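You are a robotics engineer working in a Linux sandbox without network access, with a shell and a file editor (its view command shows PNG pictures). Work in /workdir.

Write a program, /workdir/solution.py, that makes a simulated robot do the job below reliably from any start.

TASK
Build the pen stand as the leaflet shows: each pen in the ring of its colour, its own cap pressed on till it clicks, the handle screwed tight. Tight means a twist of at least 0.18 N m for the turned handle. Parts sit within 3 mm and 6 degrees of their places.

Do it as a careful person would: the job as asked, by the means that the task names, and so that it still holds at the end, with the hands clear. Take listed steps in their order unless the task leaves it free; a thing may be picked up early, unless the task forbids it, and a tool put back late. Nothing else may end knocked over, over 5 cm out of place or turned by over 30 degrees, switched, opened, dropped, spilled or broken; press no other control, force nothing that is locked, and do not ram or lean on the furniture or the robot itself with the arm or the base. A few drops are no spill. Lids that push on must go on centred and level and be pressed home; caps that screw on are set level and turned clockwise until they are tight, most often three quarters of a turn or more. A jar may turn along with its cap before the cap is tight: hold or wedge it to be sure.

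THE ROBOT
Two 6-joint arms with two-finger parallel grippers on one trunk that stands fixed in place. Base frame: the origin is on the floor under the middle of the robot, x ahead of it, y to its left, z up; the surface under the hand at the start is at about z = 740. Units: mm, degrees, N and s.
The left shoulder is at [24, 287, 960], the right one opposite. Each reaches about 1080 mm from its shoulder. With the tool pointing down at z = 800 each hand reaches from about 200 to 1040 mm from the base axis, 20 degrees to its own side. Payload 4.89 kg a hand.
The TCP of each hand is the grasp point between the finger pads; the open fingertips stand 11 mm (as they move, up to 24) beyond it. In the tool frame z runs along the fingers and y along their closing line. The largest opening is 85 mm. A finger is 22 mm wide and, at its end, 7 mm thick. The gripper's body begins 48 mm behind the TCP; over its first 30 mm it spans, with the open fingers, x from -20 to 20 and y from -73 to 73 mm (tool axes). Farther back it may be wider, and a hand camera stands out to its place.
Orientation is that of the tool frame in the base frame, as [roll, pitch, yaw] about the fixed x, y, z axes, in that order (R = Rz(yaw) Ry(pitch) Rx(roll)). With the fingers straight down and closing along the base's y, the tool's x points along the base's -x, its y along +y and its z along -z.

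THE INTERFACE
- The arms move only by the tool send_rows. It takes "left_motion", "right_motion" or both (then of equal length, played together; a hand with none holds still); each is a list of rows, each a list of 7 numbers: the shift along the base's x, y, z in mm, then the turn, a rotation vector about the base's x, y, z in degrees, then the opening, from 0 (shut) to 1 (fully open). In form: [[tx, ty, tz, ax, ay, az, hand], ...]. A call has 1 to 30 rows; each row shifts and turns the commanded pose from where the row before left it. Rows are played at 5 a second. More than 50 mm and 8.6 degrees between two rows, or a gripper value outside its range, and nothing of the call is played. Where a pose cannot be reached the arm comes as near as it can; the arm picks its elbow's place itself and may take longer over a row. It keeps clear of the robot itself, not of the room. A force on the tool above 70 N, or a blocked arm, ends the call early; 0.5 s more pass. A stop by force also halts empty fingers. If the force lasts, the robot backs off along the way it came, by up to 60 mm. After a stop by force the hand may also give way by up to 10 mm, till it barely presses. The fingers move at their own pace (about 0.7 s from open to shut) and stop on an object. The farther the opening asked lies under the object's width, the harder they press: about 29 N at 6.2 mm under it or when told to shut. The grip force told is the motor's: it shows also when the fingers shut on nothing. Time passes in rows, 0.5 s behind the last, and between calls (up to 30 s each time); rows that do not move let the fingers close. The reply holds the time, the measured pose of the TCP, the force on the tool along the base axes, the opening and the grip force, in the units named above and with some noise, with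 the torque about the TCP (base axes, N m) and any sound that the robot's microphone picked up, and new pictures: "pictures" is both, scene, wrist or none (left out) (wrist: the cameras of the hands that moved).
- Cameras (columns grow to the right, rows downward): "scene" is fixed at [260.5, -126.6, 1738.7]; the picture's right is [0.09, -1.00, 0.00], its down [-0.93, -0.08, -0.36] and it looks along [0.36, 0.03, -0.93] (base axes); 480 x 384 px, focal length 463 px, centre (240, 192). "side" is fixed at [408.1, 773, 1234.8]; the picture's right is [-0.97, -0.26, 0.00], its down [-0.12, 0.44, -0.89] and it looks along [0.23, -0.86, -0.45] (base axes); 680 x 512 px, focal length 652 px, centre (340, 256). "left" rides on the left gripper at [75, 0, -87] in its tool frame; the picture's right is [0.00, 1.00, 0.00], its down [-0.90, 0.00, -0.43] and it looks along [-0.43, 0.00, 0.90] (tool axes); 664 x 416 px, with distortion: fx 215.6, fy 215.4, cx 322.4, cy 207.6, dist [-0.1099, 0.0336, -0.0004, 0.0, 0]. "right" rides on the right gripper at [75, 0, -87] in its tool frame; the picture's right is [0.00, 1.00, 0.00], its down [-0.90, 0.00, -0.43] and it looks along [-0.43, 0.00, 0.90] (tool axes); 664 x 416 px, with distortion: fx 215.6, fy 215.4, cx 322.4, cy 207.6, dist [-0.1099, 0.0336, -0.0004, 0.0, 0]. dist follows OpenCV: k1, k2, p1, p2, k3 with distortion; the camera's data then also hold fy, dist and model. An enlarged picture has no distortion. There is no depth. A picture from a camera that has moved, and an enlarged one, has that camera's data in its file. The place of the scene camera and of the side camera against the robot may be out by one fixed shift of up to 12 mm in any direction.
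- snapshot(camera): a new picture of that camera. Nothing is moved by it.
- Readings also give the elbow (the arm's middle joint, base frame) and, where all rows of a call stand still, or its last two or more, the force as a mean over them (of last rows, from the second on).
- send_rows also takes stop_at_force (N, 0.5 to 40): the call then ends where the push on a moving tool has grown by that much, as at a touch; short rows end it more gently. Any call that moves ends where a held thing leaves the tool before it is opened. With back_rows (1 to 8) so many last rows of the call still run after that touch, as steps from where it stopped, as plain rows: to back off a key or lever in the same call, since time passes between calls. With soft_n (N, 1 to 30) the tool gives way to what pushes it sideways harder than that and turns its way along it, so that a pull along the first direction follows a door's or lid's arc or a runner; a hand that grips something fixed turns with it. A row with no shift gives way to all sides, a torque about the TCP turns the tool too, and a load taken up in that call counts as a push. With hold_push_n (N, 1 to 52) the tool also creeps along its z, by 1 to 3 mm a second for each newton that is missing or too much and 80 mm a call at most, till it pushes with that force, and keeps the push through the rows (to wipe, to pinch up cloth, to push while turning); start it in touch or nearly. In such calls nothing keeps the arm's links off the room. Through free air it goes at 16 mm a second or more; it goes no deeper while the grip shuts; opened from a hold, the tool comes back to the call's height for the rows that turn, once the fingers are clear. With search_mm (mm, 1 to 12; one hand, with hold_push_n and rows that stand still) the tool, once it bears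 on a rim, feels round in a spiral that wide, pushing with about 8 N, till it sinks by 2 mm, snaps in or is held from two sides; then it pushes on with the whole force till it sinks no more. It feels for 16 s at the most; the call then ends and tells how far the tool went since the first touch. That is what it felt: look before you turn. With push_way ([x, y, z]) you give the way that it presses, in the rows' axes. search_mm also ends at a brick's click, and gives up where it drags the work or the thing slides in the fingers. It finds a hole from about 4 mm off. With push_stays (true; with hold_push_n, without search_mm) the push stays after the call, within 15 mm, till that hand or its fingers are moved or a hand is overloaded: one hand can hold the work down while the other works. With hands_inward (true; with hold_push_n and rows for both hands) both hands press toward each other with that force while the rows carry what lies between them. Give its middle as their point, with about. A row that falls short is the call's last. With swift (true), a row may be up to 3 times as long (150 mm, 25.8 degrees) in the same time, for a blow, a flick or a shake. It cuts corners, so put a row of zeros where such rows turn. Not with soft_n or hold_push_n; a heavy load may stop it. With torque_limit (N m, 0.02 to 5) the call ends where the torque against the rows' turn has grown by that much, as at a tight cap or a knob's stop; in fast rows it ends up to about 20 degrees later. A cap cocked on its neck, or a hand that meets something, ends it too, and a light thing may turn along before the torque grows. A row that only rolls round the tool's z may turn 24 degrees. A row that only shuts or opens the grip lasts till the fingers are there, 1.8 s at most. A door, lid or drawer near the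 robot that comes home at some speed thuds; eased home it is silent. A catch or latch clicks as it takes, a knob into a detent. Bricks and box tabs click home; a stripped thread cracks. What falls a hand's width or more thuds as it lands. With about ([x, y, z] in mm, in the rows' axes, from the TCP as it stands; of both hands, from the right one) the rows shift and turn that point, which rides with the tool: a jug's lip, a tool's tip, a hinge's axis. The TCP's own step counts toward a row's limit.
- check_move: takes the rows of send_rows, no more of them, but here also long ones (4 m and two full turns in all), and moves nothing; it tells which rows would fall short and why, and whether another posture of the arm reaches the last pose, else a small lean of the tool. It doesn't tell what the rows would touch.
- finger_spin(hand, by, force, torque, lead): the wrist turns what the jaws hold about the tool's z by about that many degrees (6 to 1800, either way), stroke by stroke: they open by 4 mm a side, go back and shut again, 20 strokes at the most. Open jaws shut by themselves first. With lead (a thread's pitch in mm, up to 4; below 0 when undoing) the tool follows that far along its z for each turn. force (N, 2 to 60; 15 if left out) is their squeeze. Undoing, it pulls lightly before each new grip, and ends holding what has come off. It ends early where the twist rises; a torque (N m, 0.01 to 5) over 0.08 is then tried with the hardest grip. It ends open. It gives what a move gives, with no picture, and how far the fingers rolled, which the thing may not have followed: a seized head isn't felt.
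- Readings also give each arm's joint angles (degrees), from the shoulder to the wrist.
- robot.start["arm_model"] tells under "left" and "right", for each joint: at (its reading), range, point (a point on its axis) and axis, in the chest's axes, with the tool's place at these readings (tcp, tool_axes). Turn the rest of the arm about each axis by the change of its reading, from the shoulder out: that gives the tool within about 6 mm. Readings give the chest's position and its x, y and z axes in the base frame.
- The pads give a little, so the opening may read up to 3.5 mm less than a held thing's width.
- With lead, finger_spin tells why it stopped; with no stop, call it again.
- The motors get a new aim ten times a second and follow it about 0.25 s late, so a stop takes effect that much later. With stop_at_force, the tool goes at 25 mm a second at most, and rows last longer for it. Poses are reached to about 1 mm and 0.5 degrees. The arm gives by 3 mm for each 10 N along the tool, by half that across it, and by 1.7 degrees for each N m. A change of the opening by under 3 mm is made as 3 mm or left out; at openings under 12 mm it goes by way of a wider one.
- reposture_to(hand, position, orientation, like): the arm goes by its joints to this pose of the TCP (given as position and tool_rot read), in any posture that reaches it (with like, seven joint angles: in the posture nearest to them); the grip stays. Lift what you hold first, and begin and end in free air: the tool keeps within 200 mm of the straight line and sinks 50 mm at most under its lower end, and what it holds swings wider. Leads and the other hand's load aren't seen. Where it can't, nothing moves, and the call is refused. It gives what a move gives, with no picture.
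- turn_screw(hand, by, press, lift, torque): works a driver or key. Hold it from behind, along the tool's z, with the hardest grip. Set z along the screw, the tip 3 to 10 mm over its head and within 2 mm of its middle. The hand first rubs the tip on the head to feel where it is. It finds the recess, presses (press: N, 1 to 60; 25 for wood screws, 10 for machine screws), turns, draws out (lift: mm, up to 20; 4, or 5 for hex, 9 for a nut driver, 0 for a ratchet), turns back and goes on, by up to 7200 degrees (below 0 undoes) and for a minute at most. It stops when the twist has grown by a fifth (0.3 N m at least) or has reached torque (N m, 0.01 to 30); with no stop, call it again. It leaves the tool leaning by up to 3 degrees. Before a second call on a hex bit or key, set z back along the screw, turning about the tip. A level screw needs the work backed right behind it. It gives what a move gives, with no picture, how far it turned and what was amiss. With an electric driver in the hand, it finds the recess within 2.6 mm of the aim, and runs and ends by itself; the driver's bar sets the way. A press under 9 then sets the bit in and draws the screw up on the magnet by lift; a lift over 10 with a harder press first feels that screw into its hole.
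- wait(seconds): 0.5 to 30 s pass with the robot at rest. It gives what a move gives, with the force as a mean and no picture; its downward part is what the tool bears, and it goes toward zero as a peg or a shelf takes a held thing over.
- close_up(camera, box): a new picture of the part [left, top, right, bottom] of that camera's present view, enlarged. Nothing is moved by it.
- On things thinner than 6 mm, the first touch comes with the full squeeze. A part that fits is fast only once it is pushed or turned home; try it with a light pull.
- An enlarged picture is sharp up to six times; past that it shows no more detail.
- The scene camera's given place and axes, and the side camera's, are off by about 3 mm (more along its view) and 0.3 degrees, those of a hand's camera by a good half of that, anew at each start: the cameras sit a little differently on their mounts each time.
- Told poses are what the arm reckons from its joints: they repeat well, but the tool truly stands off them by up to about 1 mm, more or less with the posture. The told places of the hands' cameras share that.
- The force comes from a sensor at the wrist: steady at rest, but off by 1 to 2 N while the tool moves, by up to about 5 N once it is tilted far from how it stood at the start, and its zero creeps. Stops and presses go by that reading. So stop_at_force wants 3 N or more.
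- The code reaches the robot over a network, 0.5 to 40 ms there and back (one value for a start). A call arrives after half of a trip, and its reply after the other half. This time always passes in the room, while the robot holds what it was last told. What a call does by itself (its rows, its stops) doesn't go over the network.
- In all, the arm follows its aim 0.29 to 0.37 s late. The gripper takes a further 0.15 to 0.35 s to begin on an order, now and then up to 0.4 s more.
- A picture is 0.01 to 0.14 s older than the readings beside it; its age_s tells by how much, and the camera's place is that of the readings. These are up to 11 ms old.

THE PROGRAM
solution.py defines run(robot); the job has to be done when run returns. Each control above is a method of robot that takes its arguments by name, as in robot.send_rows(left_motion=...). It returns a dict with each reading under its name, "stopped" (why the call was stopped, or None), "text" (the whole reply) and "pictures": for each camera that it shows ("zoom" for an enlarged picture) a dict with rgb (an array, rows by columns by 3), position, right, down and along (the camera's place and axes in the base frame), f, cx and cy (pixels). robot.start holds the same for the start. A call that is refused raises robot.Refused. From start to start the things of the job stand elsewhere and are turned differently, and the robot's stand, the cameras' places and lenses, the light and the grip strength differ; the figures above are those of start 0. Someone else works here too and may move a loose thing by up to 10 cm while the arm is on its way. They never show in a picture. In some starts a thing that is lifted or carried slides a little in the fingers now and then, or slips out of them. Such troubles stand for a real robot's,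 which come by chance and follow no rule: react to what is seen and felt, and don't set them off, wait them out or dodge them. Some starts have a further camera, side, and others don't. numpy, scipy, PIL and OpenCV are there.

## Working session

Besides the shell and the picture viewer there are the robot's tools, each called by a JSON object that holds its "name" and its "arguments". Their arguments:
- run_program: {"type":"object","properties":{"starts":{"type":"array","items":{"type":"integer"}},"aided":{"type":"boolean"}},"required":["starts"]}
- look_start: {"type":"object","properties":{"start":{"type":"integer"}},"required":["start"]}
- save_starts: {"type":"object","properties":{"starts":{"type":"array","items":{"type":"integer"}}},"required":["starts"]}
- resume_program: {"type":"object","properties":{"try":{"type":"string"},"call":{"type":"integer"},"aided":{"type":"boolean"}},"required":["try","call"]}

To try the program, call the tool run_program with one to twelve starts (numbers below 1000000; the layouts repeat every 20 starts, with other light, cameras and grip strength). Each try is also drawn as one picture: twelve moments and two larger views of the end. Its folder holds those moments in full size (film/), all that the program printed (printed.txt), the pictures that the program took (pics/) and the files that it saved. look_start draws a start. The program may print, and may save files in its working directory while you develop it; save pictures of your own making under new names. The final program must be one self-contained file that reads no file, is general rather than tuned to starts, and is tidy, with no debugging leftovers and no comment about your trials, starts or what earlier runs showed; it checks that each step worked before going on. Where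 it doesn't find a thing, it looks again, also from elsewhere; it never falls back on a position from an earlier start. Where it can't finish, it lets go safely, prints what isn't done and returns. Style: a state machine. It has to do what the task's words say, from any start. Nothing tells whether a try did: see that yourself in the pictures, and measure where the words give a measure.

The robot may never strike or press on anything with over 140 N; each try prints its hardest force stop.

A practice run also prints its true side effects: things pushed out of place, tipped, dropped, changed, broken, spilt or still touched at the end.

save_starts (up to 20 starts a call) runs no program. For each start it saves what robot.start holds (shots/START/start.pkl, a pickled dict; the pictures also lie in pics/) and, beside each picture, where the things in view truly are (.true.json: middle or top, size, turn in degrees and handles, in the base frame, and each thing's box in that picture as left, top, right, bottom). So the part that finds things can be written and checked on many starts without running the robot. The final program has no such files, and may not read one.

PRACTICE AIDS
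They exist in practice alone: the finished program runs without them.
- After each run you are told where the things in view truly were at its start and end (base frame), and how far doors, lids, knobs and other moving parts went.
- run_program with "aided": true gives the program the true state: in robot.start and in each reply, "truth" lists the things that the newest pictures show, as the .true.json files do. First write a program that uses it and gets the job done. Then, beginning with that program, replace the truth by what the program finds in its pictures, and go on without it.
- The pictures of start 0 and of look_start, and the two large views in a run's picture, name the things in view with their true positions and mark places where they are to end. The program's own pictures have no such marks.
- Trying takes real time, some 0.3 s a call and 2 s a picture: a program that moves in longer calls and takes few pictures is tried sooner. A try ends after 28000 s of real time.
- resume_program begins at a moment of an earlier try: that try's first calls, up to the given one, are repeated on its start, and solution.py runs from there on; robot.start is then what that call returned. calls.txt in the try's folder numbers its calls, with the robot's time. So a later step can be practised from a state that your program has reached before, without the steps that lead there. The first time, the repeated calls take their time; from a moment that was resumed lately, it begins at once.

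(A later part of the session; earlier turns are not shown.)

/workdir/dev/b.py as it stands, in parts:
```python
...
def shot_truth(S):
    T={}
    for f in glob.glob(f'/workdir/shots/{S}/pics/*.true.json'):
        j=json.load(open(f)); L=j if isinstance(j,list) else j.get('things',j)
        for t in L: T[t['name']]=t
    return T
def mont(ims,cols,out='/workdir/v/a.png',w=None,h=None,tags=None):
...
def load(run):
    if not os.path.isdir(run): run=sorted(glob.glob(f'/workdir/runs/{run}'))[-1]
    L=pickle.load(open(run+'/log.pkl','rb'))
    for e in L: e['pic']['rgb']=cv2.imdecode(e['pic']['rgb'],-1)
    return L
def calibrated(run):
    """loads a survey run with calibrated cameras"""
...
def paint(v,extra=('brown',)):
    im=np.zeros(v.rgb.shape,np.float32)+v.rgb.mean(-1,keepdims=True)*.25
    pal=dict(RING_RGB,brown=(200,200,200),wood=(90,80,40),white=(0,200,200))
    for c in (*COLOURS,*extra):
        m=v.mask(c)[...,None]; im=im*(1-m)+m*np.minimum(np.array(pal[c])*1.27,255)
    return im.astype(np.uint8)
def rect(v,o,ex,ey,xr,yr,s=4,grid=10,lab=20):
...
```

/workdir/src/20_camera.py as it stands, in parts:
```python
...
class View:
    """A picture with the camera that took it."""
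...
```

```bash
cd /workdir; cat src/45_part.py src/50_scene.py
```

```text
# ------------------------------------------------------------------ the parts

class Shape:
    """A solid of revolution, made of convex pieces that are lists of (station, radius).

    Stations run from the middle of the part towards its foot, the end that goes down.
    Painted pieces show the part's colour; the others are white or clear.
    """

    def __init__(self, name, painted, plain, seat, grip, width):
        self.name = name
        self.painted = [np.array(piece, float) for piece in painted]
        self.pieces = self.painted + [np.array(piece, float) for piece in plain]
        self.seat = seat    # level of the middle in the finished stand
        self.grip = grip    # station of the fingertips in a grip from the top
        self.width = width  # what the fingers span in that grip
        self.top = min(piece[0, 0] for piece in self.pieces)
        self.foot = max(piece[-1, 0] for piece in self.pieces)
        self.skin = np.vstack([self.surface(piece) for piece in self.pieces])

    @staticmethod
    def surface(piece, step=0.7):
        corners = np.vstack([[piece[0, 0], 0], piece, [piece[-1, 0], 0]])
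        points = []
        for a, b in zip(corners, corners[1:]):
            for station, radius in np.linspace(a, b, int(length(b - a) / step) + 2):
                count = int(2 * np.pi * radius / step) + 1
                points.append(heading(np.arange(count) * 360 / count) * radius + UP * station)
        return np.vstack(points)

    def radius(self, station):
        """The radius of the painted body at a station."""
        return max(np.interp(station, *piece.T, left=0, right=0) for piece in self.painted)

    def spine(self):
        """Stations along the main body, and how deep inside the outline each of them lies."""
        ends = [piece[[0, -1], 0] for piece in self.painted if piece[:, 1].max() > 5]
        first, last = np.min(ends), np.max(ends)
        stations = np.linspace(first + 5, last - 5, 7)
        depths = [min(self.radius(s), s - first, last - s) for s in stations]
        beyond = 1.5 * self.radius(0)
        return np.append(stations, [first - beyond, last + beyond]), np.append(depths, [0, 0])


SLEEVE = Shape("sleeve", [[(-20, 11.8), (20, 11.8)]], [], seat=19, grip=-2, width=23.5)
DISC = Shape("disc", [[(-8, 14), (8, 14)]], [[(8, 66), (13, 66)]], seat=52, grip=5, width=27.3)
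PEN = Shape("pen", [[(-27, 8), (61, 8)], [(-61, 1.2), (-59.5, 2.2), (-55, 2.7)]],
            [[(-55, 3.4), (-41, 6.6), (-27, 6.6)]], seat=48, grip=-7, width=16)
CAP = Shape("cap", [[(-20.2, 7.7), (-19, 8.6), (20.2, 8.6)]], [], seat=95.5, grip=-2, width=17.5)
HANDLE = Shape("handle", [[(-58, 8), (-55, 11.5), (-49, 14), (-30, 14), (-21, 8)],
                          [(-21, 7.8), (32, 7.6)], [(32, 7.6), (44, 11), (58, 11)]], [],
               seat=118, grip=-27, width=27.3)


class Part:
    """A part of the kit, with what is known of its pose."""

    def __init__(self, shape, colour="brown", centre=None, axis=None):
        self.shape, self.colour = shape, colour
        self.centre, self.axis = centre, axis
        self.mark = None  # for the disc: the direction of one of its holes
        self.held = False
        self.support = np.zeros((1, 2))

    def __str__(self):
        return self.shape.name if self.colour == "brown" else f"{self.colour} {self.shape.name}"

    def at(self, centre, axis):
        other = copy.copy(self)
        other.centre, other.axis = np.array(centre, float), unit(axis)
        return other

    def moved(self, shift, rotation):
        """The part after a rotation about the origin and then a shift."""
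        other = self.at(rotation @ self.centre + shift, rotation @ self.axis)
        other.mark = None if self.mark is None else rotation @ self.mark
        return other

    def take_pose(self, other):
        self.centre, self.axis, self.mark = other.centre, other.axis, other.mark

    def station(self, station):
        return self.centre + self.axis * station

    def standing(self):
        return self.axis[2] < -0.85

    def skin(self, every=1):
        return self.centre + self.shape.skin[::every] @ np.array([*across(self.axis), self.axis])

    def rims(self, piece, grow=0.0):
        spokes = heading(np.arange(0, 360, 10))[:, :2] @ np.array(across(self.axis))
        stations = piece[:, 0].copy()
        stations[[0, -1]] += [-grow, grow]
        points = self.axis * stations[:, None, None] + spokes * (piece[:, 1, None, None] + grow)
        return self.centre + points.reshape(-1, 3)

    def solid(self):
        """The pieces that cannot be seen through."""
        return self.shape.painted if self.shape is DISC else self.shape.pieces

    def bounds(self, grow):
        return np.vstack([self.rims(piece, grow) for piece in self.solid()])

    def hides(self, view, points, grow, pieces=None):
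        """Which of the points lie inside the part's outline in a view."""
        pixels = view.project(points)
        hidden = np.zeros(pixels.shape[:-1], bool)
        for piece in self.solid() if pieces is None else pieces:
            hull = cv2.convexHull(np.float32(view.project(self.rims(piece, grow))))[:, 0]
            sides = np.roll(hull, -1, 0) - hull
            inward = np.column_stack([-sides[:, 1], sides[:, 0]])
            hidden |= np.all(pixels @ inward.T >= np.sum(hull * inward, 1), axis=-1)
        return hidden

    def outline(self, view, spacing=1.8):
        """Points of the part on its painted outline, and the outward normals in the picture."""
        points, normals = [], []
        for piece in self.shape.painted:
            rims = self.rims(piece)
            order = cv2.convexHull(np.float32(view.project(rims)), returnPoints=False)[:, 0]
            corners = rims[np.append(order, order[0])]
            sides = np.diff(view.project(corners), axis=0)
            run = np.append(0, np.cumsum(np.linalg.norm(sides, axis=1)))
            count = np.clip(run[-1] / view.scale(corners[0]) / spacing, 8, 200)
            marks = (np.arange(int(count)) + 0.5) * run[-1] / int(count)
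            spots = np.column_stack([np.interp(marks, run, c) for c in corners.T])
            sides = sides[np.clip(np.searchsorted(run, marks) - 1, 0, len(sides) - 1)]
            free = ~self.hides(view, spots, 0.8, [p for p in self.solid() if p is not piece])
            points.append(spots[free])
            normals.append(unit(sides[free, ::-1] * [1, -1]))
        return np.vstack(points), np.vstack(normals)

    def edges(self, view, reach, covers):
        """Outline points, their normals, pixels per mm, and how far out the real edge lies."""
        points, normals = self.outline(view)
        free = view.shows(view.project(points))
        stations = (points - self.centre) @ self.axis
        for end, station in ((-1, self.shape.painted[0][0, 0]), (1, self.shape.foot)):
            # An end face that is seen at a low angle mirrors the table.
            if 0 < unit(view.place - self.station(station)) @ self.axis * end < 0.5:
                free &= np.abs(stations - station) > 1.5
        if self.shape is PEN and self.standing() and not self.held:
            free &= stations < self.shape.foot - 30
        for cover in covers:
            free &= ~cover.hides(view, points, 1.0)
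        points, normals = points[free], normals[free]
        scale = view.scale(points)
        pixel = 4 / view.scale(self.centre)
        span = int(np.clip(2.5 * pixel, 5, 14))
        offsets = np.arange(-4 * reach - span - 4, 4 * reach + span + 5) / 4
        rays = (normals * scale[:, None])[:, None] * offsets[:, None]
        rgb = sample(view.smooth, view.project(points)[:, None] + rays)
        index, clean = steps_in(likeness(balanced_tones(rgb, view.eye.gains), self.colour), span)

        # Sheen pales the rim of a round part, so its true edge may lie beyond its colour.
        gap = int(np.clip(pixel, 1, 6))
        rgb = np.log(np.pad(rgb, ((0, 0), (gap, gap), (0, 0)), "edge") + 12)
        change = rgb[:, 2 * gap:] - rgb[:, :-2 * gap]
        change = np.linalg.norm(change - 0.5 * change.mean(-1, keepdims=True), axis=-1)
        beyond = np.arange(len(offsets)) - index[:, None]
        change *= np.exp(-(beyond / np.where(beyond < 0, 3 + pixel, 10 + pixel)) ** 4)
        change = np.maximum(change - 0.8 * change.max(1, keepdims=True), 0) + 1e-9
        change *= np.abs(np.arange(len(offsets)) - np.argmax(change, 1)[:, None]) <= 2 * gap
        out = change @ offsets / change.sum(1)
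        return points, normals, scale, np.where(clean > 0.4, out, np.nan)

    def fitted(self, views, play=(10, 10, 10), tilt=(20, 20), axes=None, covers=()):
        """The part as the views show it, starting from its present pose.

        play and tilt tell how far it may have shifted along and turned about the axes
        given. The result's support tells for each view how many outline points met an
        edge, and of how many.
        """
        axes = np.eye(3) if axes is None else axes
        first = frame(self.axis, axes[:, 0] if abs(axes[:, 0] @ self.axis) < 0.8 else axes[:, 2])
        pivots = first[:, :2].T
        spread = np.concatenate([play, tilt, [0.25], np.repeat([v.doubt for v in views], 2)])
        state, part = np.zeros(len(spread)), self
        for reach in (7, 5, 3, 2, 2):
            slopes, misses, shares = [], [], []
            for number, view in enumerate(views):
                points, normals, scale, out = part.edges(view, reach, covers)
                moves = [np.tile(a, (len(points), 1)) for a in axes.T]
                moves += [np.cross(np.radians(p), points - part.centre) for p in pivots]
                block = np.zeros((len(points), len(state)))
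                for column, move in enumerate(moves):
                    drift = view.project(points + move) - view.project(points)
                    block[:, column] = np.sum(drift * normals, 1) / scale
                block[:, 5] = 1
                block[:, 6 + 2 * number:8 + 2 * number] = normals
                noise = 0.35 + 0.7 / scale
                miss = out - block[:, 5:] @ state[5:]
                shares.append((np.sum(np.abs(miss) < 1.5 * noise), len(miss)))
                limit = np.maximum(1.5 * noise, 0.6 * (reach - 2))
                weight = np.nan_to_num(1 / noise / np.sqrt(1 + (miss / limit) ** 4))
                slopes.append(block * weight[:, None])
                misses.append(np.nan_to_num(miss) * weight)
            state += np.linalg.lstsq(np.vstack([*slopes, np.diag(1 / spread)]),
                                     np.concatenate([*misses, -state / spread]), rcond=None)[0]
            part = self.at(self.centre + axes @ state[:3], turn(state[3:5] @ pivots) @ self.axis)
        part.support = np.array(shares)
        return part

    def quality(self):
        """The share of the outline that the views bear out."""
        met, sought = self.support.sum(0)
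        return met / max(sought, 20 * len(self.support) ** 0.5)

    def hollowness(self, views, end):
        """How much darker an end face is within than at its rim, or None if no view shows it."""
        ratios = []
        for view in views:
            if unit(view.place - self.station(end * self.shape.foot)) @ self.axis * end < 0.25:
                continue
            part = self.fitted([view], (0.5, 0.5, 0.5), (1, 1))
            face = part.station(end * self.shape.foot)
            near, side, _ = frame(part.axis, view.place - face).T

            def light(radius, bearings):
                spots = face + radius * heading(bearings)[:, :2] @ np.array([side, near])
                return float(np.median(sample(view.smooth, view.project(spots)).sum(-1)))

            if part.quality() > 0.5:
                rim = min(light(7.5, b + np.arange(-20, 21, 5)) for b in (0, 180))
                ratios.append(1 - light(4.0, np.arange(0, 360, 15)) / (rim + 1))
        return float(np.mean(ratios)) if ratios else None

    def hole_mark(self, views):
        """The direction of one of the disc's holes, and how clearly they stand out."""
        first, second, _ = frame(-self.axis, X).T
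        phases = np.arange(100) * RING_STEP / 100
        plane = np.array([first, second])
        holes = heading(phases[:, None] + RING_STEP * np.arange(7))[..., :2] @ plane * RING_CIRCLE
        spokes = heading(np.arange(0, 360, 15))[:, :2] @ plane
        score = np.zeros(len(phases))
        for view in views:
            middles = self.station(10.5) + holes[:, :, None]
            within, around = (np.log(sample(view.smooth, view.project(middles + r * spokes)) + 12)
                              for r in (7.0, 10.5))
            contrast = np.linalg.norm(np.median(around - within, axis=2), axis=-1)
            seen = view.shows(view.project(middles[:, :, 0]))
            score += np.sum(np.minimum(contrast, 0.12) * seen, axis=1)
        score -= np.median(score)
        offsets = wrap(phases - phases[np.argmax(score)], RING_STEP)
        weights = np.maximum(score - 0.5 * score.max(), 0) * (np.abs(offsets) < 8) + 1e-9
        phase = phases[np.argmax(score)] + np.average(offsets, weights=weights)
        rival = max(score[np.abs(offsets) > 10].max(), 0.02)
        return heading(phase)[:2] @ plane, float(score.max() / rival)


def depth_map(view, colour, blanks):
    """Pixels from the nearest edge of the colour's patches: positive inside, negative outside.

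    Where the view is blocked or blanked out, the map holds NaN.
    """
    known = view.open.copy()
    for points in blanks:
        view.fill(known, points, 0)
    mask = np.uint8(view.mask(colour) > 0.45) * known
    mask = cv2.morphologyEx(mask, cv2.MORPH_CLOSE, np.ones((3, 3), np.uint8))
    for contour in cv2.findContours(mask, cv2.RETR_EXTERNAL, cv2.CHAIN_APPROX_SIMPLE)[0]:
        if cv2.contourArea(contour) < 4000:
            cv2.drawContours(mask, [contour], 0, 1, -1)
    depth = cv2.distanceTransform(mask, cv2.DIST_L2, 5) - cv2.distanceTransform(1 - mask, cv2.DIST_L2, 5)
    return np.float32(np.where(known > 0, np.clip(depth, -200, 200), np.nan))


def likely_poses(part, views, blanks, levels, count=4):
    """Rough poses at which the part would cover patches of its colour in most views."""
    maps = [depth_map(view, part.colour, blanks) for view in views]
    seeds = [np.zeros((0, 3))]
    for view, depth in zip(views, maps):
        depth = np.nan_to_num(depth)
        pixels = np.argwhere((depth > 1.5) & (depth >= cv2.dilate(depth, np.ones((3, 3))) - 0.6))
        if len(pixels):
            pixels = pixels[::len(pixels) // 300 + 1, ::-1]
            seeds += list(view.on_level(pixels, levels[:, None, None]))
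    seeds = np.vstack(seeds)
    seeds = seeds[np.unique(np.rint(seeds / 3) @ [1e6, 1e3, 1], return_index=True)[1]]

    def misfit(points, middles, depths):
        total, weight = 3.0 * 0.8, 0.8
        for view, depth in zip(views, maps):
            scale = view.scale(middles)
            gap = sample(depth, view.project(points)) / scale - depths
            gap = np.where(depths > 0, np.maximum(-gap, 0.5 * gap), np.maximum(gap, 0))
            share = np.minimum(scale, 1.0) * np.isfinite(gap)
            total, weight = total + share * np.minimum(np.nan_to_num(gap), 8), weight + share
        return total / weight

    cost = misfit(seeds, seeds, np.float64(part.shape.radius(0)))
    chosen = []
    while len(chosen) < 120 and len(cost) and cost.min() < 6:
        best = np.argmin(cost)
        near = np.flatnonzero(np.linalg.norm(seeds - seeds[best], axis=1) < 25)
        chosen += [i for i in near[np.argsort(cost[near])[:30]] if cost[i] < 6]
        cost[near] = np.inf
    if not chosen:
        return []
    seeds = seeds[chosen]
    ways = [-UP, UP] + [unit(heading(float(b)) + UP * rise)
                        for b in range(0, 360, 10) for rise in (0.0, 0.35)]
    ways = np.array(ways[:1] if part.shape is DISC else ways)
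    stations, depths = part.shape.spine()
    points = seeds[:, None, None] + ways[:, None] * stations[:, None]
    cost = misfit(points, seeds[:, None, None], depths).mean(-1)
    poses = []
    while len(poses) < count and cost.min() < 5:
        seed, way = np.unravel_index(np.argmin(cost), cost.shape)
        poses.append(part.at(seeds[seed], ways[way]))
        near = np.linalg.norm(seeds - seeds[seed], axis=1) < 14
        cost[np.ix_(near, ways @ ways[way] > 0.75)] = np.inf
    return poses


# ------------------------------------------------------------------ the work place

def placed(points, pose):
    """Points of a thing that stands at pose = (x, y, z, yaw). The pose may be an array of them."""
    pose = np.asarray(pose, float)[..., None, :]
    ahead = heading(pose[..., 3])
    points = np.asarray(points, float)
    return (pose[..., :3] + points[:, :1] * ahead + points[:, 1:2] * np.cross(UP, ahead)
            + points[:, 2:] * UP)


def corners(half_x, half_y, z=0.0):
    return np.array([(-half_x, -half_y, z), (half_x, -half_y, z),
                     (half_x, half_y, z), (-half_x, half_y, z)], float)


def fit_sides(views, images, sides, guess, spans, thick=False):
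    """Finds the pose at which images are brighter inside a thing's sides than outside.

    Each side is (start, end, outward) in the thing's own axes; that of a thick thing counts
    only where its face is not seen. Gives the pose and the contrast of each side.
    """
    pose, spans = np.array(guess, float), np.array(spans, float)
    for step in (14.0, 7.0, 3.5, 1.7, 0.8):
        steps = np.array([step, step, 1.0, step / 5])
        counts = np.ceil(spans / steps)
        ranges = [np.arange(-n, n + 1) * s for n, s in zip(counts, steps)]
        poses = pose + np.array(list(itertools.product(*ranges)))
        contrasts = []
        for start, end, outward in sides:
            line, inset = np.linspace(start, end, 14)[1:-1], max(step, 1.5) * np.array(outward)
            inner, outer = placed(line - inset, poses), placed(line + inset, poses)
            total, count = 0.0, 4.0
            for view, image in zip(views, images):
                within, beyond = view.project(inner), view.project(outer)
                change = sample(image, within) - sample(image, beyond)
                seen = view.shows(within) & view.shows(beyond)
                if thick:
                    seen &= np.sum((view.place - outer) * unit(outer - inner), -1) < 25
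                total, count = total + np.where(seen, change, 0).sum(1), count + seen.sum(1)
            contrasts.append(total / count)
        best = np.argmax(np.sum(np.sqrt(np.maximum(contrasts, 0)), axis=0))
        pose, spans = poses[best], steps * [1.4, 1.4, 0, 1.4]
    return pose, np.array(contrasts)[:, best]


class Relief:
    """The height of the highest thing over each cell of a grid."""

    def __init__(self, points, border, step, level):
        points = np.reshape(points, (-1, 3))[:, :2]
        self.low, self.step = points.min(0) - border, step
        size = np.ceil((points.max(0) + border - self.low) / step).astype(int) + 1
        self.heights = np.full(size, level, np.float32)
        self.grown = {}

    def cells(self, points):
        return np.rint((points[..., :2] - self.low) / self.step).astype(int)

    def add_block(self, outline):
        mask = np.zeros(self.heights.shape, np.uint8)
        cv2.fillConvexPoly(mask, np.int32(self.cells(outline)[:, ::-1]), 1)
        np.maximum(self.heights, outline[0, 2], out=self.heights, where=mask > 0)

    def add_post(self, top, radius):
        self.add_block(top + radius * heading(np.arange(0, 360, 10)))

    def add_points(self, points):
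        cells = self.cells(points)
        within = np.all((cells >= 0) & (cells < self.heights.shape), axis=1)
        np.maximum.at(self.heights, tuple(cells[within].T), np.float32(points[within, 2]))

    def add_leaflet(self, pose):
        x, y = np.indices(self.heights.shape) * self.step + (self.low - pose[:2])[:, None, None]
        ahead = heading(pose[3])
        behind, aside = x * ahead[0] + y * ahead[1] + 3, y * ahead[0] - x * ahead[1]
        rise = np.clip(behind / np.tan(np.radians(LEAFLET_LEAN)), 0, LEAFLET_HEIGHT)
        rise *= np.abs(aside) < LEAFLET_WIDTH / 2 + 4
        self.heights = np.maximum(self.heights, np.float32(pose[2] + rise))

    def gaps(self, points, margin=0.0):
        """How far points are above everything within the margin around them."""
        if margin not in self.grown:
            reach = margin / self.step
            disc = np.hypot(*np.mgrid[-int(reach):int(reach) + 1, -int(reach):int(reach) + 1])
            self.grown[margin] = cv2.dilate(self.heights, np.uint8(disc <= reach + 0.3))
        cells = np.clip(self.cells(points), 0, np.array(self.heights.shape) - 1)
        return points[..., 2] - self.grown[margin][cells[..., 0], cells[..., 1]]

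    def clearance(self, points, floor=1.4):
        """How much room there is sideways for points that keep just above the ground."""
        room = 0.0
        for margin in (1.0, 2.0, 3.5, 5.5, 9.0):
            if self.gaps(points, margin).min() < floor:
                break
            room = margin
        return room


class Scene:
    """What is known of the table: the base, the tray, the leaflet and the parts."""

    def __init__(self, base):
        self.base = base
        self.ring_names = []
        self.tray = None
        self.leaflet = None
        self.steps = [[Part(SLEEVE)], [Part(DISC)], [Part(PEN, c) for c in COLOURS],
                      [Part(CAP, c) for c in COLOURS], [Part(HANDLE)]]
        self.parts = [part for step in self.steps for part in step]
        self.done = []

    def level(self, level):
        return self.base.centre[2] + level

    def home(self, part):
        """The part as it sits in the finished stand."""
        spot = self.base.centre
        if part.colour != "brown":
            spot = self.base.rings()[self.ring_names.index(part.colour)]
        return part.at(spot + UP * part.shape.seat, -UP)

    def others(self, *parts):
        """The parts that are known to stand or lie somewhere, but for these."""
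        return [p for p in self.parts if p.centre is not None and not p.held and p not in parts]

    def loose(self):
        return [p for p in self.parts if p not in self.done]

    def move_base(self, base):
        """Takes a new pose for the base and for what is built on it."""
        rotation = turn(UP * (base.phase - self.base.phase))
        for part in self.done:
            part.take_pose(part.moved(base.centre - rotation @ self.base.centre, rotation))
        self.base = base

    def racks(self):
        return [placed(corners(depth, width, height) + [x, y, 0], self.tray)
                for x, y, depth, width, height in TRAY_RACKS]

    def relief(self, points, border, step, parts):
        """The relief around some points, with the fixed things and the given parts."""
        relief = Relief(points, border, step, self.level(TABLE_LEVEL))
        if self.tray is not None:
            for outline in [placed(corners(*TRAY_HALF), self.tray), *self.racks()]:
                relief.add_block(outline)
            for x, y, radius, height in TRAY_PEGS:
                relief.add_post(placed([(x, y, height)], self.tray)[0], radius)
        if self.leaflet is not None:
            relief.add_leaflet(self.leaflet)
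        relief.add_post(self.base.centre, BASE_RADIUS + 1)
        relief.add_post(self.base.centre + UP * ROD_TOP, 3.5)
        for part in parts:
            relief.add_points(part.skin())
        return relief

    def find_tray(self, views):
        box = corners(*TRAY_HALF)
        sides = list(zip(box, np.roll(box, -1, 0), (-Y, X, Y, -X)))
        images = [view.mask("wood") for view in views]
        guess = [*self.base.centre[:2], self.level(TRAY_LEVEL), 0]
        pose, contrasts = fit_sides(views, images, sides, guess, (140, 110, 0, 14), thick=True)
        self.tray = pose if np.sum(contrasts > 0.15) >= 3 else None

    def find_leaflet(self, views):
        foot, rise = Y * LEAFLET_WIDTH / 2, np.array([32.0, 0, 60.0])
        sides = [(-foot, foot, -X), (foot, foot + rise, Y), (-foot, -foot + rise, -Y)]
        images = [np.log(view.smooth[..., 2] + 10) for view in views]
        guess = [*self.base.centre[:2] + [250, 0], self.level(TABLE_LEVEL), 0]
        pose, contrasts = fit_sides(views, images, sides, guess, (130, 230, 0, 14))
        self.leaflet = pose if contrasts[0] > 0.05 else None

    def lookalikes(self, part):
        """Outlines of known things that may show the same colour as a part."""
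        things = [p.bounds(2.0) for p in self.others(part) if p.colour == part.colour]
        if self.leaflet is not None:
            for y in np.linspace(-0.4, 0.4, 5) * LEAFLET_WIDTH:
                for low, high in ((0, 90), (90, 180), (180, LEAFLET_HEIGHT)):
                    strip = [(0.54 * z, y + dy, z) for z in (low, high) for dy in (-44, 44)]
                    things.append(placed(strip, self.leaflet))
        spokes = heading(np.arange(0, 360, 20))
        if part.colour != "brown":
            return things + [self.home(part).centre - UP * part.shape.seat + 19 * spokes]
        things += [ring + 13 * spokes for ring in self.base.rings()]
        if self.tray is not None:
            things += [np.vstack([rack, rack * [1, 1, 0] + UP * self.tray[2]])
                       for rack in self.racks()]
        return things

    def rests(self, part):
        """Whether a part at this pose would have something under it."""
        others = [p for p in self.others() if str(p) != str(part)]
        gaps = self.relief(part.centre, 90, 2.0, others).gaps(part.skin(5), 4.0)
        return gaps.min() < 8 and part.skin(5)[:, 2].min() > self.level(TABLE_LEVEL) - 8

    def seek(self, part, views):
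        """The part as found anywhere in the views, or None."""
        levels = self.level(TABLE_LEVEL) + np.arange(8, 96, 5)
        covers = [p for p in self.others(part) if p.shape is PEN or p.colour == part.colour]
        best, needed = None, 0.25 if part.shape is PEN else 0.4
        for guess in likely_poses(part, views, self.lookalikes(part), levels):
            showing = [view for view in views if view.shows(view.project(guess.centre))]
            if len(showing) < 2:
                continue
            found = guess.fitted(showing, tilt=(10, 10), covers=covers)
            if found.quality() > needed and self.rests(found):
                best, needed = found, found.quality() + 0.01
        return best
```

```bash
cd /workdir; cat dev/b.py dev/wrap.py dev/t.py dev/last.sh; cat solution.py; ls runs shots
```

```text
"""dev: loads the program's source files as one module"""
import glob,json,pickle,sys,os
_src=''.join(open(f).read() for f in sorted(glob.glob('/workdir/src/*.py')))
os.makedirs('/tmp/ps',exist_ok=True); _fn='/tmp/ps/ps%d.py'%os.getpid(); open(_fn,'w').write(_src)
exec(compile(_src,_fn,'exec'))
def shot_truth(S):
    T={}
    for f in glob.glob(f'/workdir/shots/{S}/pics/*.true.json'):
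        j=json.load(open(f)); L=j if isinstance(j,list) else j.get('things',j)
        for t in L: T[t['name']]=t
    return T
def mont(ims,cols,out='/workdir/v/a.png',w=None,h=None,tags=None):
    w=w or max(i.shape[1] for i in ims); h=h or int(max(i.shape[0]*w/i.shape[1] for i in ims)); o=[]
    for k,i in enumerate(ims):
        if i.ndim==2: i=np.dstack([i]*3)
        if i.dtype!=np.uint8: i=np.uint8(np.clip(i*255.,0,255))
        sc=min(w/i.shape[1],h/i.shape[0]); j=cv2.resize(i,None,fx=sc,fy=sc,interpolation=cv2.INTER_AREA if sc<1 else cv2.INTER_LINEAR)[:h,:w]
        c=np.zeros((h,w,3),np.uint8); c[:j.shape[0],:j.shape[1]]=j
        if tags: cv2.putText(c,str(tags[k]),(4,14),0,.45,(255,255,255),1)
        o.append(c)
    o+=[o[0]*0]*(-len(o)%cols)
    cv2.imwrite(out,np.vstack([np.hstack(o[i:i+cols]) for i in range(0,len(o),cols)])[:,:,::-1])
np.set_printoptions(precision=2,suppress=True,linewidth=170)
def load(run):
    if not os.path.isdir(run): run=sorted(glob.glob(f'/workdir/runs/{run}'))[-1]
    L=pickle.load(open(run+'/log.pkl','rb'))
    for e in L: e['pic']['rgb']=cv2.imdecode(e['pic']['rgb'],-1)
    return L
def calibrated(run):
    """loads a survey run with calibrated cameras"""
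    L=load(run); eyes={n:Eye() for n in ('left','right','scene')}
    for e in L: e['v']=View(e['pic'],eyes[e['cam']])
    _,B,ph=spot_base(L[0]['v'],775); out={}
    for n in ('left','right'):
        vs=[e['v'] for e in L if e['tag']=='cal' and e['cam']==n]
        out[n]=Base(B,ph).fitted(vs,calibrate=True); names,eyes[n].gains=name_rings(np.median([out[n].ring_colours(v) for v in vs],0))
    mid=(out['left'].centre+out['right'].centre)/2
    for n in out: eyes[n].offset=mid-out[n].centre
    for e in L:
        e['v'].correct(); c=e['cam']; st=e['state']
        if c!='scene':
            r,p,y=st[c+'_tool_rot']; e['v'].leave_out_hand(np.array(st[c+'_position'])+eyes[c].offset,turn(UP*y)@turn(Y*p)@turn(X*r),st[c+'_grip_width'])
    return L,eyes,Base(mid,(out['left'].phase+out['right'].phase)/2),out

def paint(v,extra=('brown',)):
    im=np.zeros(v.rgb.shape,np.float32)+v.rgb.mean(-1,keepdims=True)*.25
    pal=dict(RING_RGB,brown=(200,200,200),wood=(90,80,40),white=(0,200,200))
    for c in (*COLOURS,*extra):
        m=v.mask(c)[...,None]; im=im*(1-m)+m*np.minimum(np.array(pal[c])*1.27,255)
    return im.astype(np.uint8)
def rect(v,o,ex,ey,xr,yr,s=4,grid=10,lab=20):
    xs=np.arange(xr[0]*s,xr[1]*s)/s; ys=np.arange(yr[1]*s,yr[0]*s,-1)/s
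    P=np.array(o,float)+xs[None,:,None]*np.array(ex,float)+ys[:,None,None]*np.array(ey,float)
    im=sample(v.rgb,v.project(P)).copy()
    if grid:
        o2=im.copy()
        for x in range(int(np.ceil(xr[0]/grid))*grid,xr[1],grid): cv2.line(o2,(int((x-xr[0])*s),0),(int((x-xr[0])*s),len(ys)),(255,255,255),1)
        for y in range(int(np.ceil(yr[0]/grid))*grid,yr[1],grid): cv2.line(o2,(0,int((yr[1]-y)*s)),(len(xs),int((yr[1]-y)*s)),(255,255,255),1)
        im=cv2.addWeighted(im,.8,o2,.2,0)
        for x in range(int(np.ceil(xr[0]/lab))*lab,xr[1],lab): cv2.putText(im,str(x),(int((x-xr[0])*s)+1,10),0,.35,(0,0,255),1)
        for y in range(int(np.ceil(yr[0]/lab))*lab,yr[1],lab): cv2.putText(im,str(y),(0,int((yr[1]-y)*s)-1),0,.35,(0,0,255),1)
    return im
def stack(ims,out='/workdir/v/a.png'):
    w=max(i.shape[1] for i in ims); cv2.imwrite(out,np.vstack([np.pad(i,((0,3),(0,w-i.shape[1]),(0,0))) for i in ims])[:,:,::-1])

def true_part(t):
    n=t['name']; sh=CAP if 'cap' in n else PEN if 'pen' in n else DISC if 'disc' in n else SLEEVE
    p=Part(sh,n.split()[0] if sh in(CAP,PEN) else 'brown'); k=np.radians(t.get('tilt',0))
    a=heading(t['yaw']+90.)*np.sin(k)-UP*np.cos(k)
    return p.at(np.array(t['centre'])-(a*2.5 if sh is DISC else 0),a)
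def draw(v,parts,im=None,col=(0,255,255)):
    im=v.rgb.copy() if im is None else im
    for p in parts:
        P,_=p.outline(v)
        for u in v.project(P): cv2.circle(im,(int(round(u[0]*8)),int(round(u[1]*8))),6,col,-1,cv2.LINE_AA,3)
    return im
"""dev: records pictures and calls"""
import pickle,time,json
class Spy:
    def __init__(s,robot):
        s.r=robot; s.start=robot.start; s.Refused=robot.Refused; s.pics=[]; s.n=0; s.f=open('dev.txt','w'); s.tag=''; s.truth={}; s.state={}; s.t0=time.time()
        s._take(robot.start)
    def log(s,*a): print(*a,file=s.f,flush=True)
    def _take(s,r):
        for t in r.get('truth') or []: s.truth[t['name']]=t
        s.state.update({k:v for k,v in r.items() if k not in('pictures','text','truth')})
    def __getattr__(s,name):
        fn=getattr(s.r,name)
        def call(**k):
            r=fn(**k); s.n+=1; s._take(r)
            for c,p in (r.get('pictures') or {}).items():
                import cv2
                q=dict(p); q['rgb']=cv2.imencode('.png',p['rgb'],[cv2.IMWRITE_PNG_COMPRESSION,1])[1]
                s.pics.append(dict(n=s.n,cam=k.get('camera',c),pic=q,tag=s.tag,truth=dict(s.truth),state=dict(s.state)))
            return r
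        return call
    def save(s): pickle.dump(s.pics,open('log.pkl','wb'))
from b import *
import time
for S in (1,3,14,15,16,18):
    L,eyes,base,out=calibrated(f'015_start{S}'); T=shot_truth(S); sc=Scene(base)
    sc.ring_names=name_rings(base.ring_colours(L[8]['v']))[0]
    t=time.time(); vs=[e['v'] for e in L if e['tag'] in('park','start') and e['cam']!='scene']; sc.find_leaflet(vs); sc.find_tray([e['v'] for e in L if e['tag'] in('park','survey') and e['cam']!='scene'])
    print(S,'tray',sc.tray-[*base.centre,0],'leaflet',sc.leaflet-[*base.centre,0],'%.1f'%(time.time()-t))
    vs=[e['v'] for e in L if e['tag'] in('park','survey') and e['cam']!='scene']; o=[]; t=time.time()
    tp={str(p):p for p in map(true_part,T.values())}
    for p in sorted(sc.parts,key=lambda p:[PEN,CAP,HANDLE,DISC,SLEEVE].index(p.shape)):
        f=sc.seek(p,vs)
        if f is None: o.append(f'{p} NONE'); continue
        p.take_pose(f); q=tp.get(str(p))
        if q is None: o.append(f'{p} {f.centre-base.centre} {f.axis} q{f.quality():.2f}'); continue
        a=angle(f.axis,q.axis); a=min(a,180-a) if p.shape in(CAP,SLEEVE) else a
        if length(f.centre-q.centre)>3 or a>6 or f.quality()<(.4 if p.shape is PEN else .6): o.append(f'{p} {f.centre-q.centre} {a:.0f} q{f.quality():.2f}')
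        if p.shape is DISC:
            cv=[e['v'] for e in L if 'disc' in e['tag']]; f=p.fitted(cv); m,c=f.hole_mark(cv); o.append('phase err %.1f c %.1f'%(wrap(bearing(m)-T['clear guide disc']['yaw']-270,RING_STEP),c))
    print('   ',' | '.join(o),'%.1f'%(time.time()-t))
d=$(ls -d /workdir/runs/* | tail -1); echo $d; sed 's/stopped in row [0-9]* (\(left\|right\) hand): the force on the tool changed.*got/STOPF/; s/.size.: \[[^]]*\],//g' $d/dev.txt | cut -c1-500; tail -1 $d/calls.txt
import sys; sys.path.insert(0,'/workdir/dev')
from b import *
from wrap import Spy
def run(robot):
    s=Spy(robot); g=Rig(s)
    try:
        s.tag='start'
        vs=[g.picture(n) for n in ('left','right','scene')]
        _,B,ph=spot_base(vs[0],775)
        park=lambda a:(B+[-60,a.side*260,225],downward())
        for a in g.arms: g.move(a,park(a))
        s.tag='park'
        for n in ('left','right','scene'): g.picture(n)
        box=lambda c,r: c+np.array(list(itertools.product((-r,r),(-r,r),(0,))))
        s.tag='scenez'
        for y in (-200,200): g.close_up('scene',B+np.array([[-200,y-240,-20],[230,y+240,-20]]))
        for a in g.arms:
            s.tag='cal'
            for yaw,lean,d in [(-80,(0,0),160),(0,(0,25),180),(80,(0,0),250),(80,(0,0),160),(0,(-25,0),180),(0,(25,0),180)]:
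                R=turn([-a.side*lean[0],-lean[1],0])@downward(yaw*a.side)
                g.move(a,(B-R[:,2]*d,R)); g.close_up(a.name,box(B,72))
            s.tag='survey'
            for x,y in [(-60,140),(60,140),(60,290),(-60,290)]:
                g.move(a,(B+[x,a.side*y,170],downward())); g.picture(a.name)
            for n,t in list(s.truth.items()):
                p=np.array(t['centre'])
                if ('cap' in n and (p[1]-B[1])*a.side>0) or ('sleeve' in n and (p[1]-B[1])*a.side>0) or (a.side>0 and ('disc' in n or 'red paint' in n or 'orange paint' in n)):
                    s.tag=n; r=80 if 'disc' in n else 45
                    q=np.array([min(p[0],B[0]+100),p[1],915])
                    for dy in (-70,70):
                        try: g.move(a,(q+[0,dy,0],downward())); g.close_up(a.name,np.vstack([box(p,r)+[0,0,-r/2],box(p,r)+[0,0,r/2]]))
                        except Trouble as e: s.log(n,e)
            g.move(a,park(a))
        print(s.n,len(s.pics),g.readings['t'])
    finally: s.save()
runs:
002_start1
003_start0
004_start0
005_start0
005_start23
006_start0
007_start0
008_start0
009_start0
010_start0
011_start0
012_start0
013_start0
014_start0
015_start1
015_start14
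015_start15
015_start16
015_start18
015_start3

shots:
0
1
10
11
12
13
14
15
16
17
18
19
2
3
4
5
6
7
8
9
```

View /workdir/start0/pics/000_side.png

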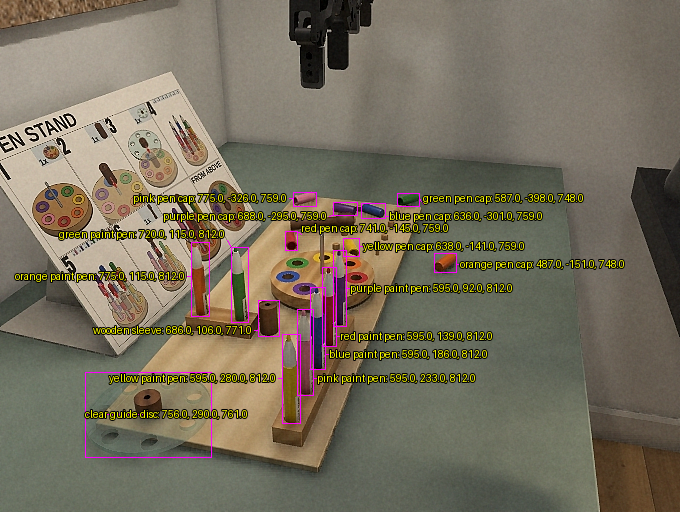

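```bash
cd /workdir/dev; cat > t2.py <<'E'
from b import *
L,eyes,base,out=calibrated('015_start1')
es=[e for e in L if e['tag'] in('park','survey') and e['cam']=='left']
print([(e['tag'],e['cam']) for e in es], base.centre)
mont([es[1]['v'].rgb,paint(es[1]['v']),es[3]['v'].rgb,paint(es[3]['v'])],2)
E
python t2.py
```

```text
[('park', 'left'), ('survey', 'left'), ('survey', 'left'), ('survey', 'left'), ('survey', 'left')] [649.61  30.06 775.55]
```

View /workdir/v/a.png

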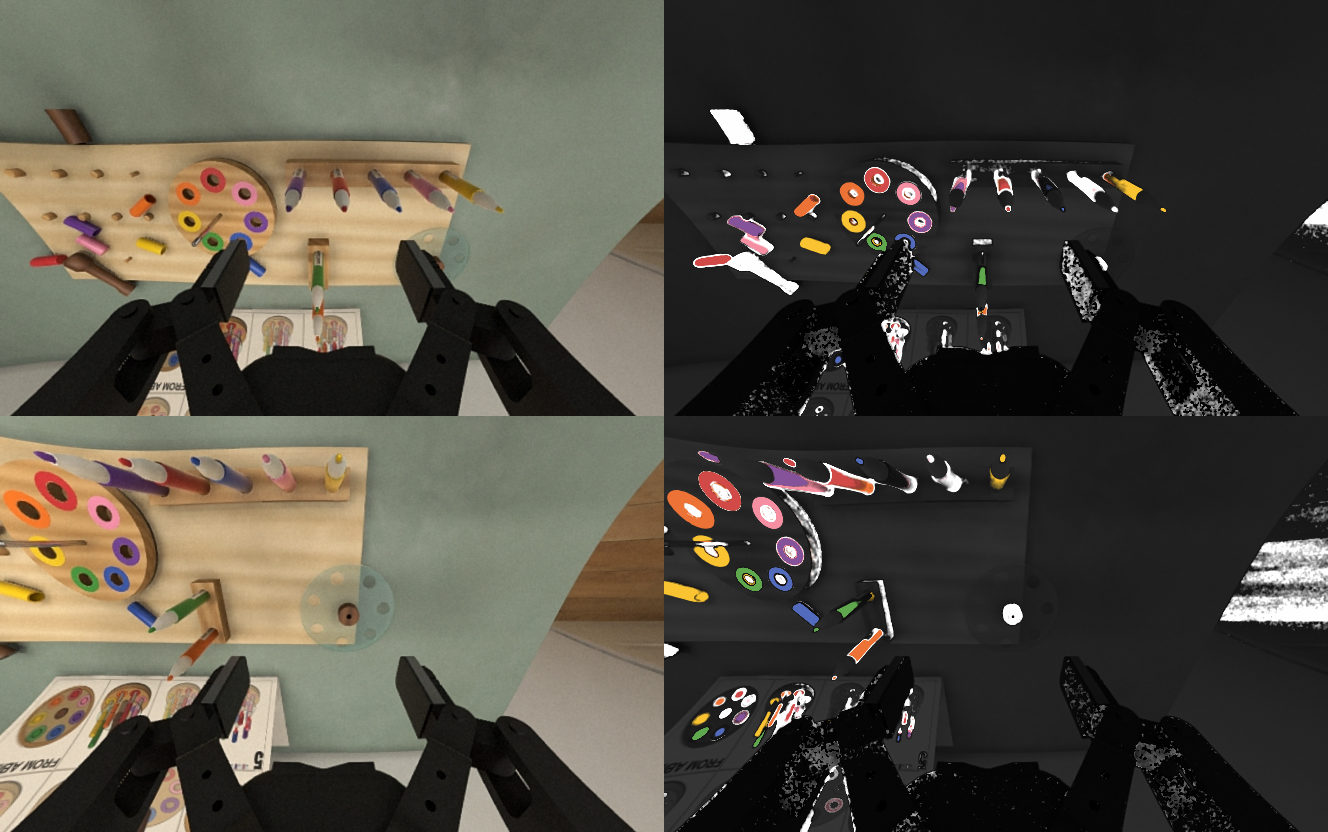

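```bash
cd /workdir/dev; cat > t2.py <<'E'
from b import *
ims=[];tags=[]
for S in range(20):
    st=pickle.load(open(f'/workdir/shots/{S}/start.pkl','rb')); T=shot_truth(S)
    B=np.array(T['purple paint pen']['centre'])+[55,-112,0]; B[2]=740
    v=View(st['pictures']['scene'],Eye())
    im=rect(v,B,-Y,X,(-600,600),(-420,300),s=1,grid=0)
    for x in(-190,-300): cv2.line(im,(0,300-x),(1200,300-x),(255,0,0),2)
    ims.append(im); tags.append(f'{S} {B[0]:.0f},{B[1]:.0f}')
mont(ims,5,w=270,tags=tags)
E
python t2.py
```

```text
(no output)
```

View /workdir/v/a.png

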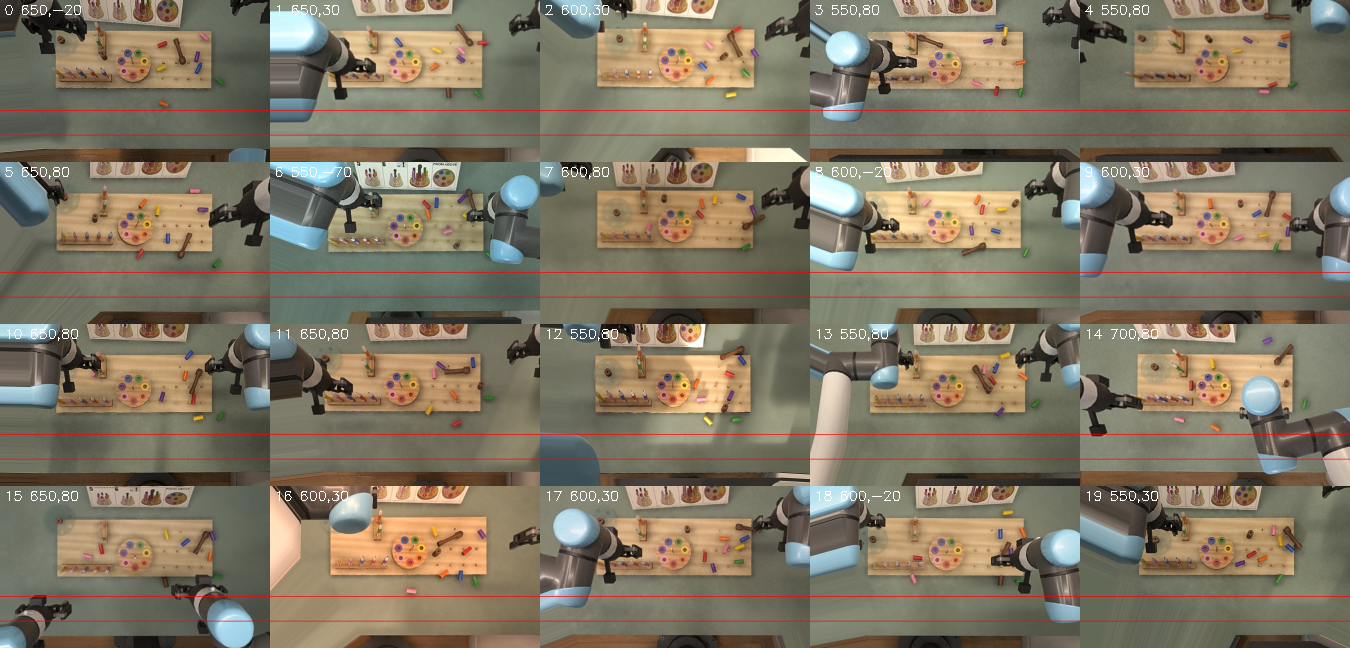

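```bash
cd /workdir/dev; cat > t2.py <<'E'
from b import *
for S in range(20):
    st=pickle.load(open(f'/workdir/shots/{S}/start.pkl','rb')); T=shot_truth(S)
    B=np.array(T['purple paint pen']['centre'])+[55,-112,0]; B[2]=776
    print(S,np.rint(st['left_position']-B),np.rint(st['right_position']-B),st['left_tool_rot'],st['right_tool_rot'])
print(st['arm_model']['left']['range'], np.__version__)
print(st.keys())
E
python t2.py; cd ..; grep -h -i -m3 "snap\|twist" runs/01[1-4]*/dev.txt | cut -c1-600 | head -12; sed -n 1,200p dev/lib.py | grep -n "def " 
```

```text
0 [-54. 155. 323.] [  39. -381.  294.] [-180.0, 0.0, -180.0] [-180.0, 0.0, -180.0]
1 [-107.  108.  324.] [  29. -424.  275.] [180.0, 0.1, -180.0] [180.0, 0.0, -179.9]
2 [ 30. 240. 325.] [  -4. -279.  268.] [180.0, 0.0, -180.0] [-180.0, 0.0, 180.0]
3 [-20. 105. 240.] [  91. -413.  329.] [-179.8, -0.2, -179.7] [-179.9, 0.0, -180.0]
4 [ -4. 200. 320.] [ 100. -403.  283.] [-180.0, 0.0, -179.9] [180.0, 0.1, -180.0]
5 [-34. 339. 292.] [-103. -202.  310.] [180.0, 0.0, -180.0] [179.9, 0.0, -180.0]
6 [  8. 121. 318.] [ -13. -285.  224.] [-180.0, 0.0, 180.0] [179.9, 0.1, 179.9]
7 [ 80. 348. 261.] [ -31. -282.  306.] [-180.0, 0.0, 179.9] [180.0, 0.1, -180.0]
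8 [-71. 205. 223.] [  15. -326.  294.] [-179.9, 0.0, 179.9] [-180.0, 0.0, -179.9]
9 [-63. 130. 315.] [ -71. -343.  285.] [180.0, 0.0, 180.0] [180.0, -0.1, -180.0]
10 [  4. 146. 272.] [   2. -314.  242.] [-180.0, 0.0, 180.0] [180.0, 0.0, -180.0]
11 [-105.  178.  240.] [  -7. -437.  252.] [180.0, 0.0, -179.9] [-179.8, 0.0, 180.0]
12 [ 56. 187. 225.] [ 145. -368.  260.] [180.0, 0.0, -179.9] [-180.0, 0.0, -180.0]
13 [  2. 211. 224.] [ -21. -265.  291.] [180.0, -0.1, -179.9] [-180.0, 0.0, -180.0]
14 [-137.  187.  304.] [-159. -228.  253.] [-180.0, 0.0, 180.0] [-179.9, 0.0, -180.0]
15 [-113.  264.  286.] [ -53. -174.  306.] [180.0, 0.1, 180.0] [-180.0, 0.0, 180.0]
16 [  6. 259. 308.] [ -90. -264.  297.] [-179.9, 0.1, -179.9] [180.0, 0.0, 180.0]
17 [-64. 134. 274.] [  30. -350.  241.] [-180.0, 0.0, 180.0] [180.0, 0.0, -180.0]
18 [ 50. 302. 246.] [ -71. -166.  268.] [180.0, 0.0, 180.0] [180.0, 0.0, 180.0]
19 [-32. 185. 289.] [  96. -376.  265.] [179.9, 0.0, -179.9] [-180.0, 0.0, -179.9]
[[-170.0, 170.0], [-95.0, 112.0], [0.0, 0.0], [2.0, 164.0], [-66.0, 273.0], [-170.0, 170.0], [-175.0, 175.0]] 2.3.5
dict_keys(['stopped', 'text', 't', 'left_position', 'left_tool_rot', 'left_force', 'left_torque', 'left_grip_width', 'left_finger_force', 'left_joint angles', 'left_elbow', 'right_position', 'right_tool_rot', 'right_force', 'right_torque', 'right_grip_width', 'right_finger_force', 'right_joint angles', 'right_elbow', 'chest position', 'chest axes', 'pictures', 'arm_model'])
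spin l t 360.5 [649.9, -20.8, 952.1] [-179.9, 0.5, 169.8] F [-0.7, 0.2, 0.1] T [-0.02, -0.07, -0.02] w 41.1 0.0 q7 16.1 dt 27.4 fingers rolled: 227.0 strokes: 4 stopped: the twist at the wrist rose to the torque asked for
3:def unit(v):
5:def rotv(v): return Rot.from_rotvec(np.asarray(v,float),degrees=True).as_matrix()
6:def down(yaw=0.):  # yaw 0: start orientation
8:def frame(z,x):
11:    def __init__(s,robot):
13:    def call(s,name,**k):
17:    def pose(s,h):
19:    def rows(s,h,p,R=None,op=None,step=45.,turn=8.,n=1):
26:    def move(s,h,p,R=None,op=None,step=45.,turn=8.,n=1,still=0,**k):
32:    def grip(s,h,op,n=1):
35:    def show(s,h,tag=''):
37:    def snap(s,cam,box=None,tag=''):
42:    def zoom(s,cam,P,z,tag=''):
51:    def save(s): pickle.dump(s.log,open('log.pkl','wb'))
53:    def __init__(s,pic):
58:    def project(s,P):
63:    def rays(s,uv):
67:    def on(s,uv,z):
70:def log(*a):
74:def _show(s,h,tag=''):
76:def extra(t):
79:def _fine(s,h,p,R,tol=.25,n=3,verbose=False,**k):
85:def _tr(s,name):
89:def _land(s,h,p,R,**k):
93:def ring(B,k): 
96:def _both(s,a,b,**k):
103:def swing_twist(R):
108:def _rows(s,h,p,R=None,op=None,step=45.,turn=8.,n=1):
```

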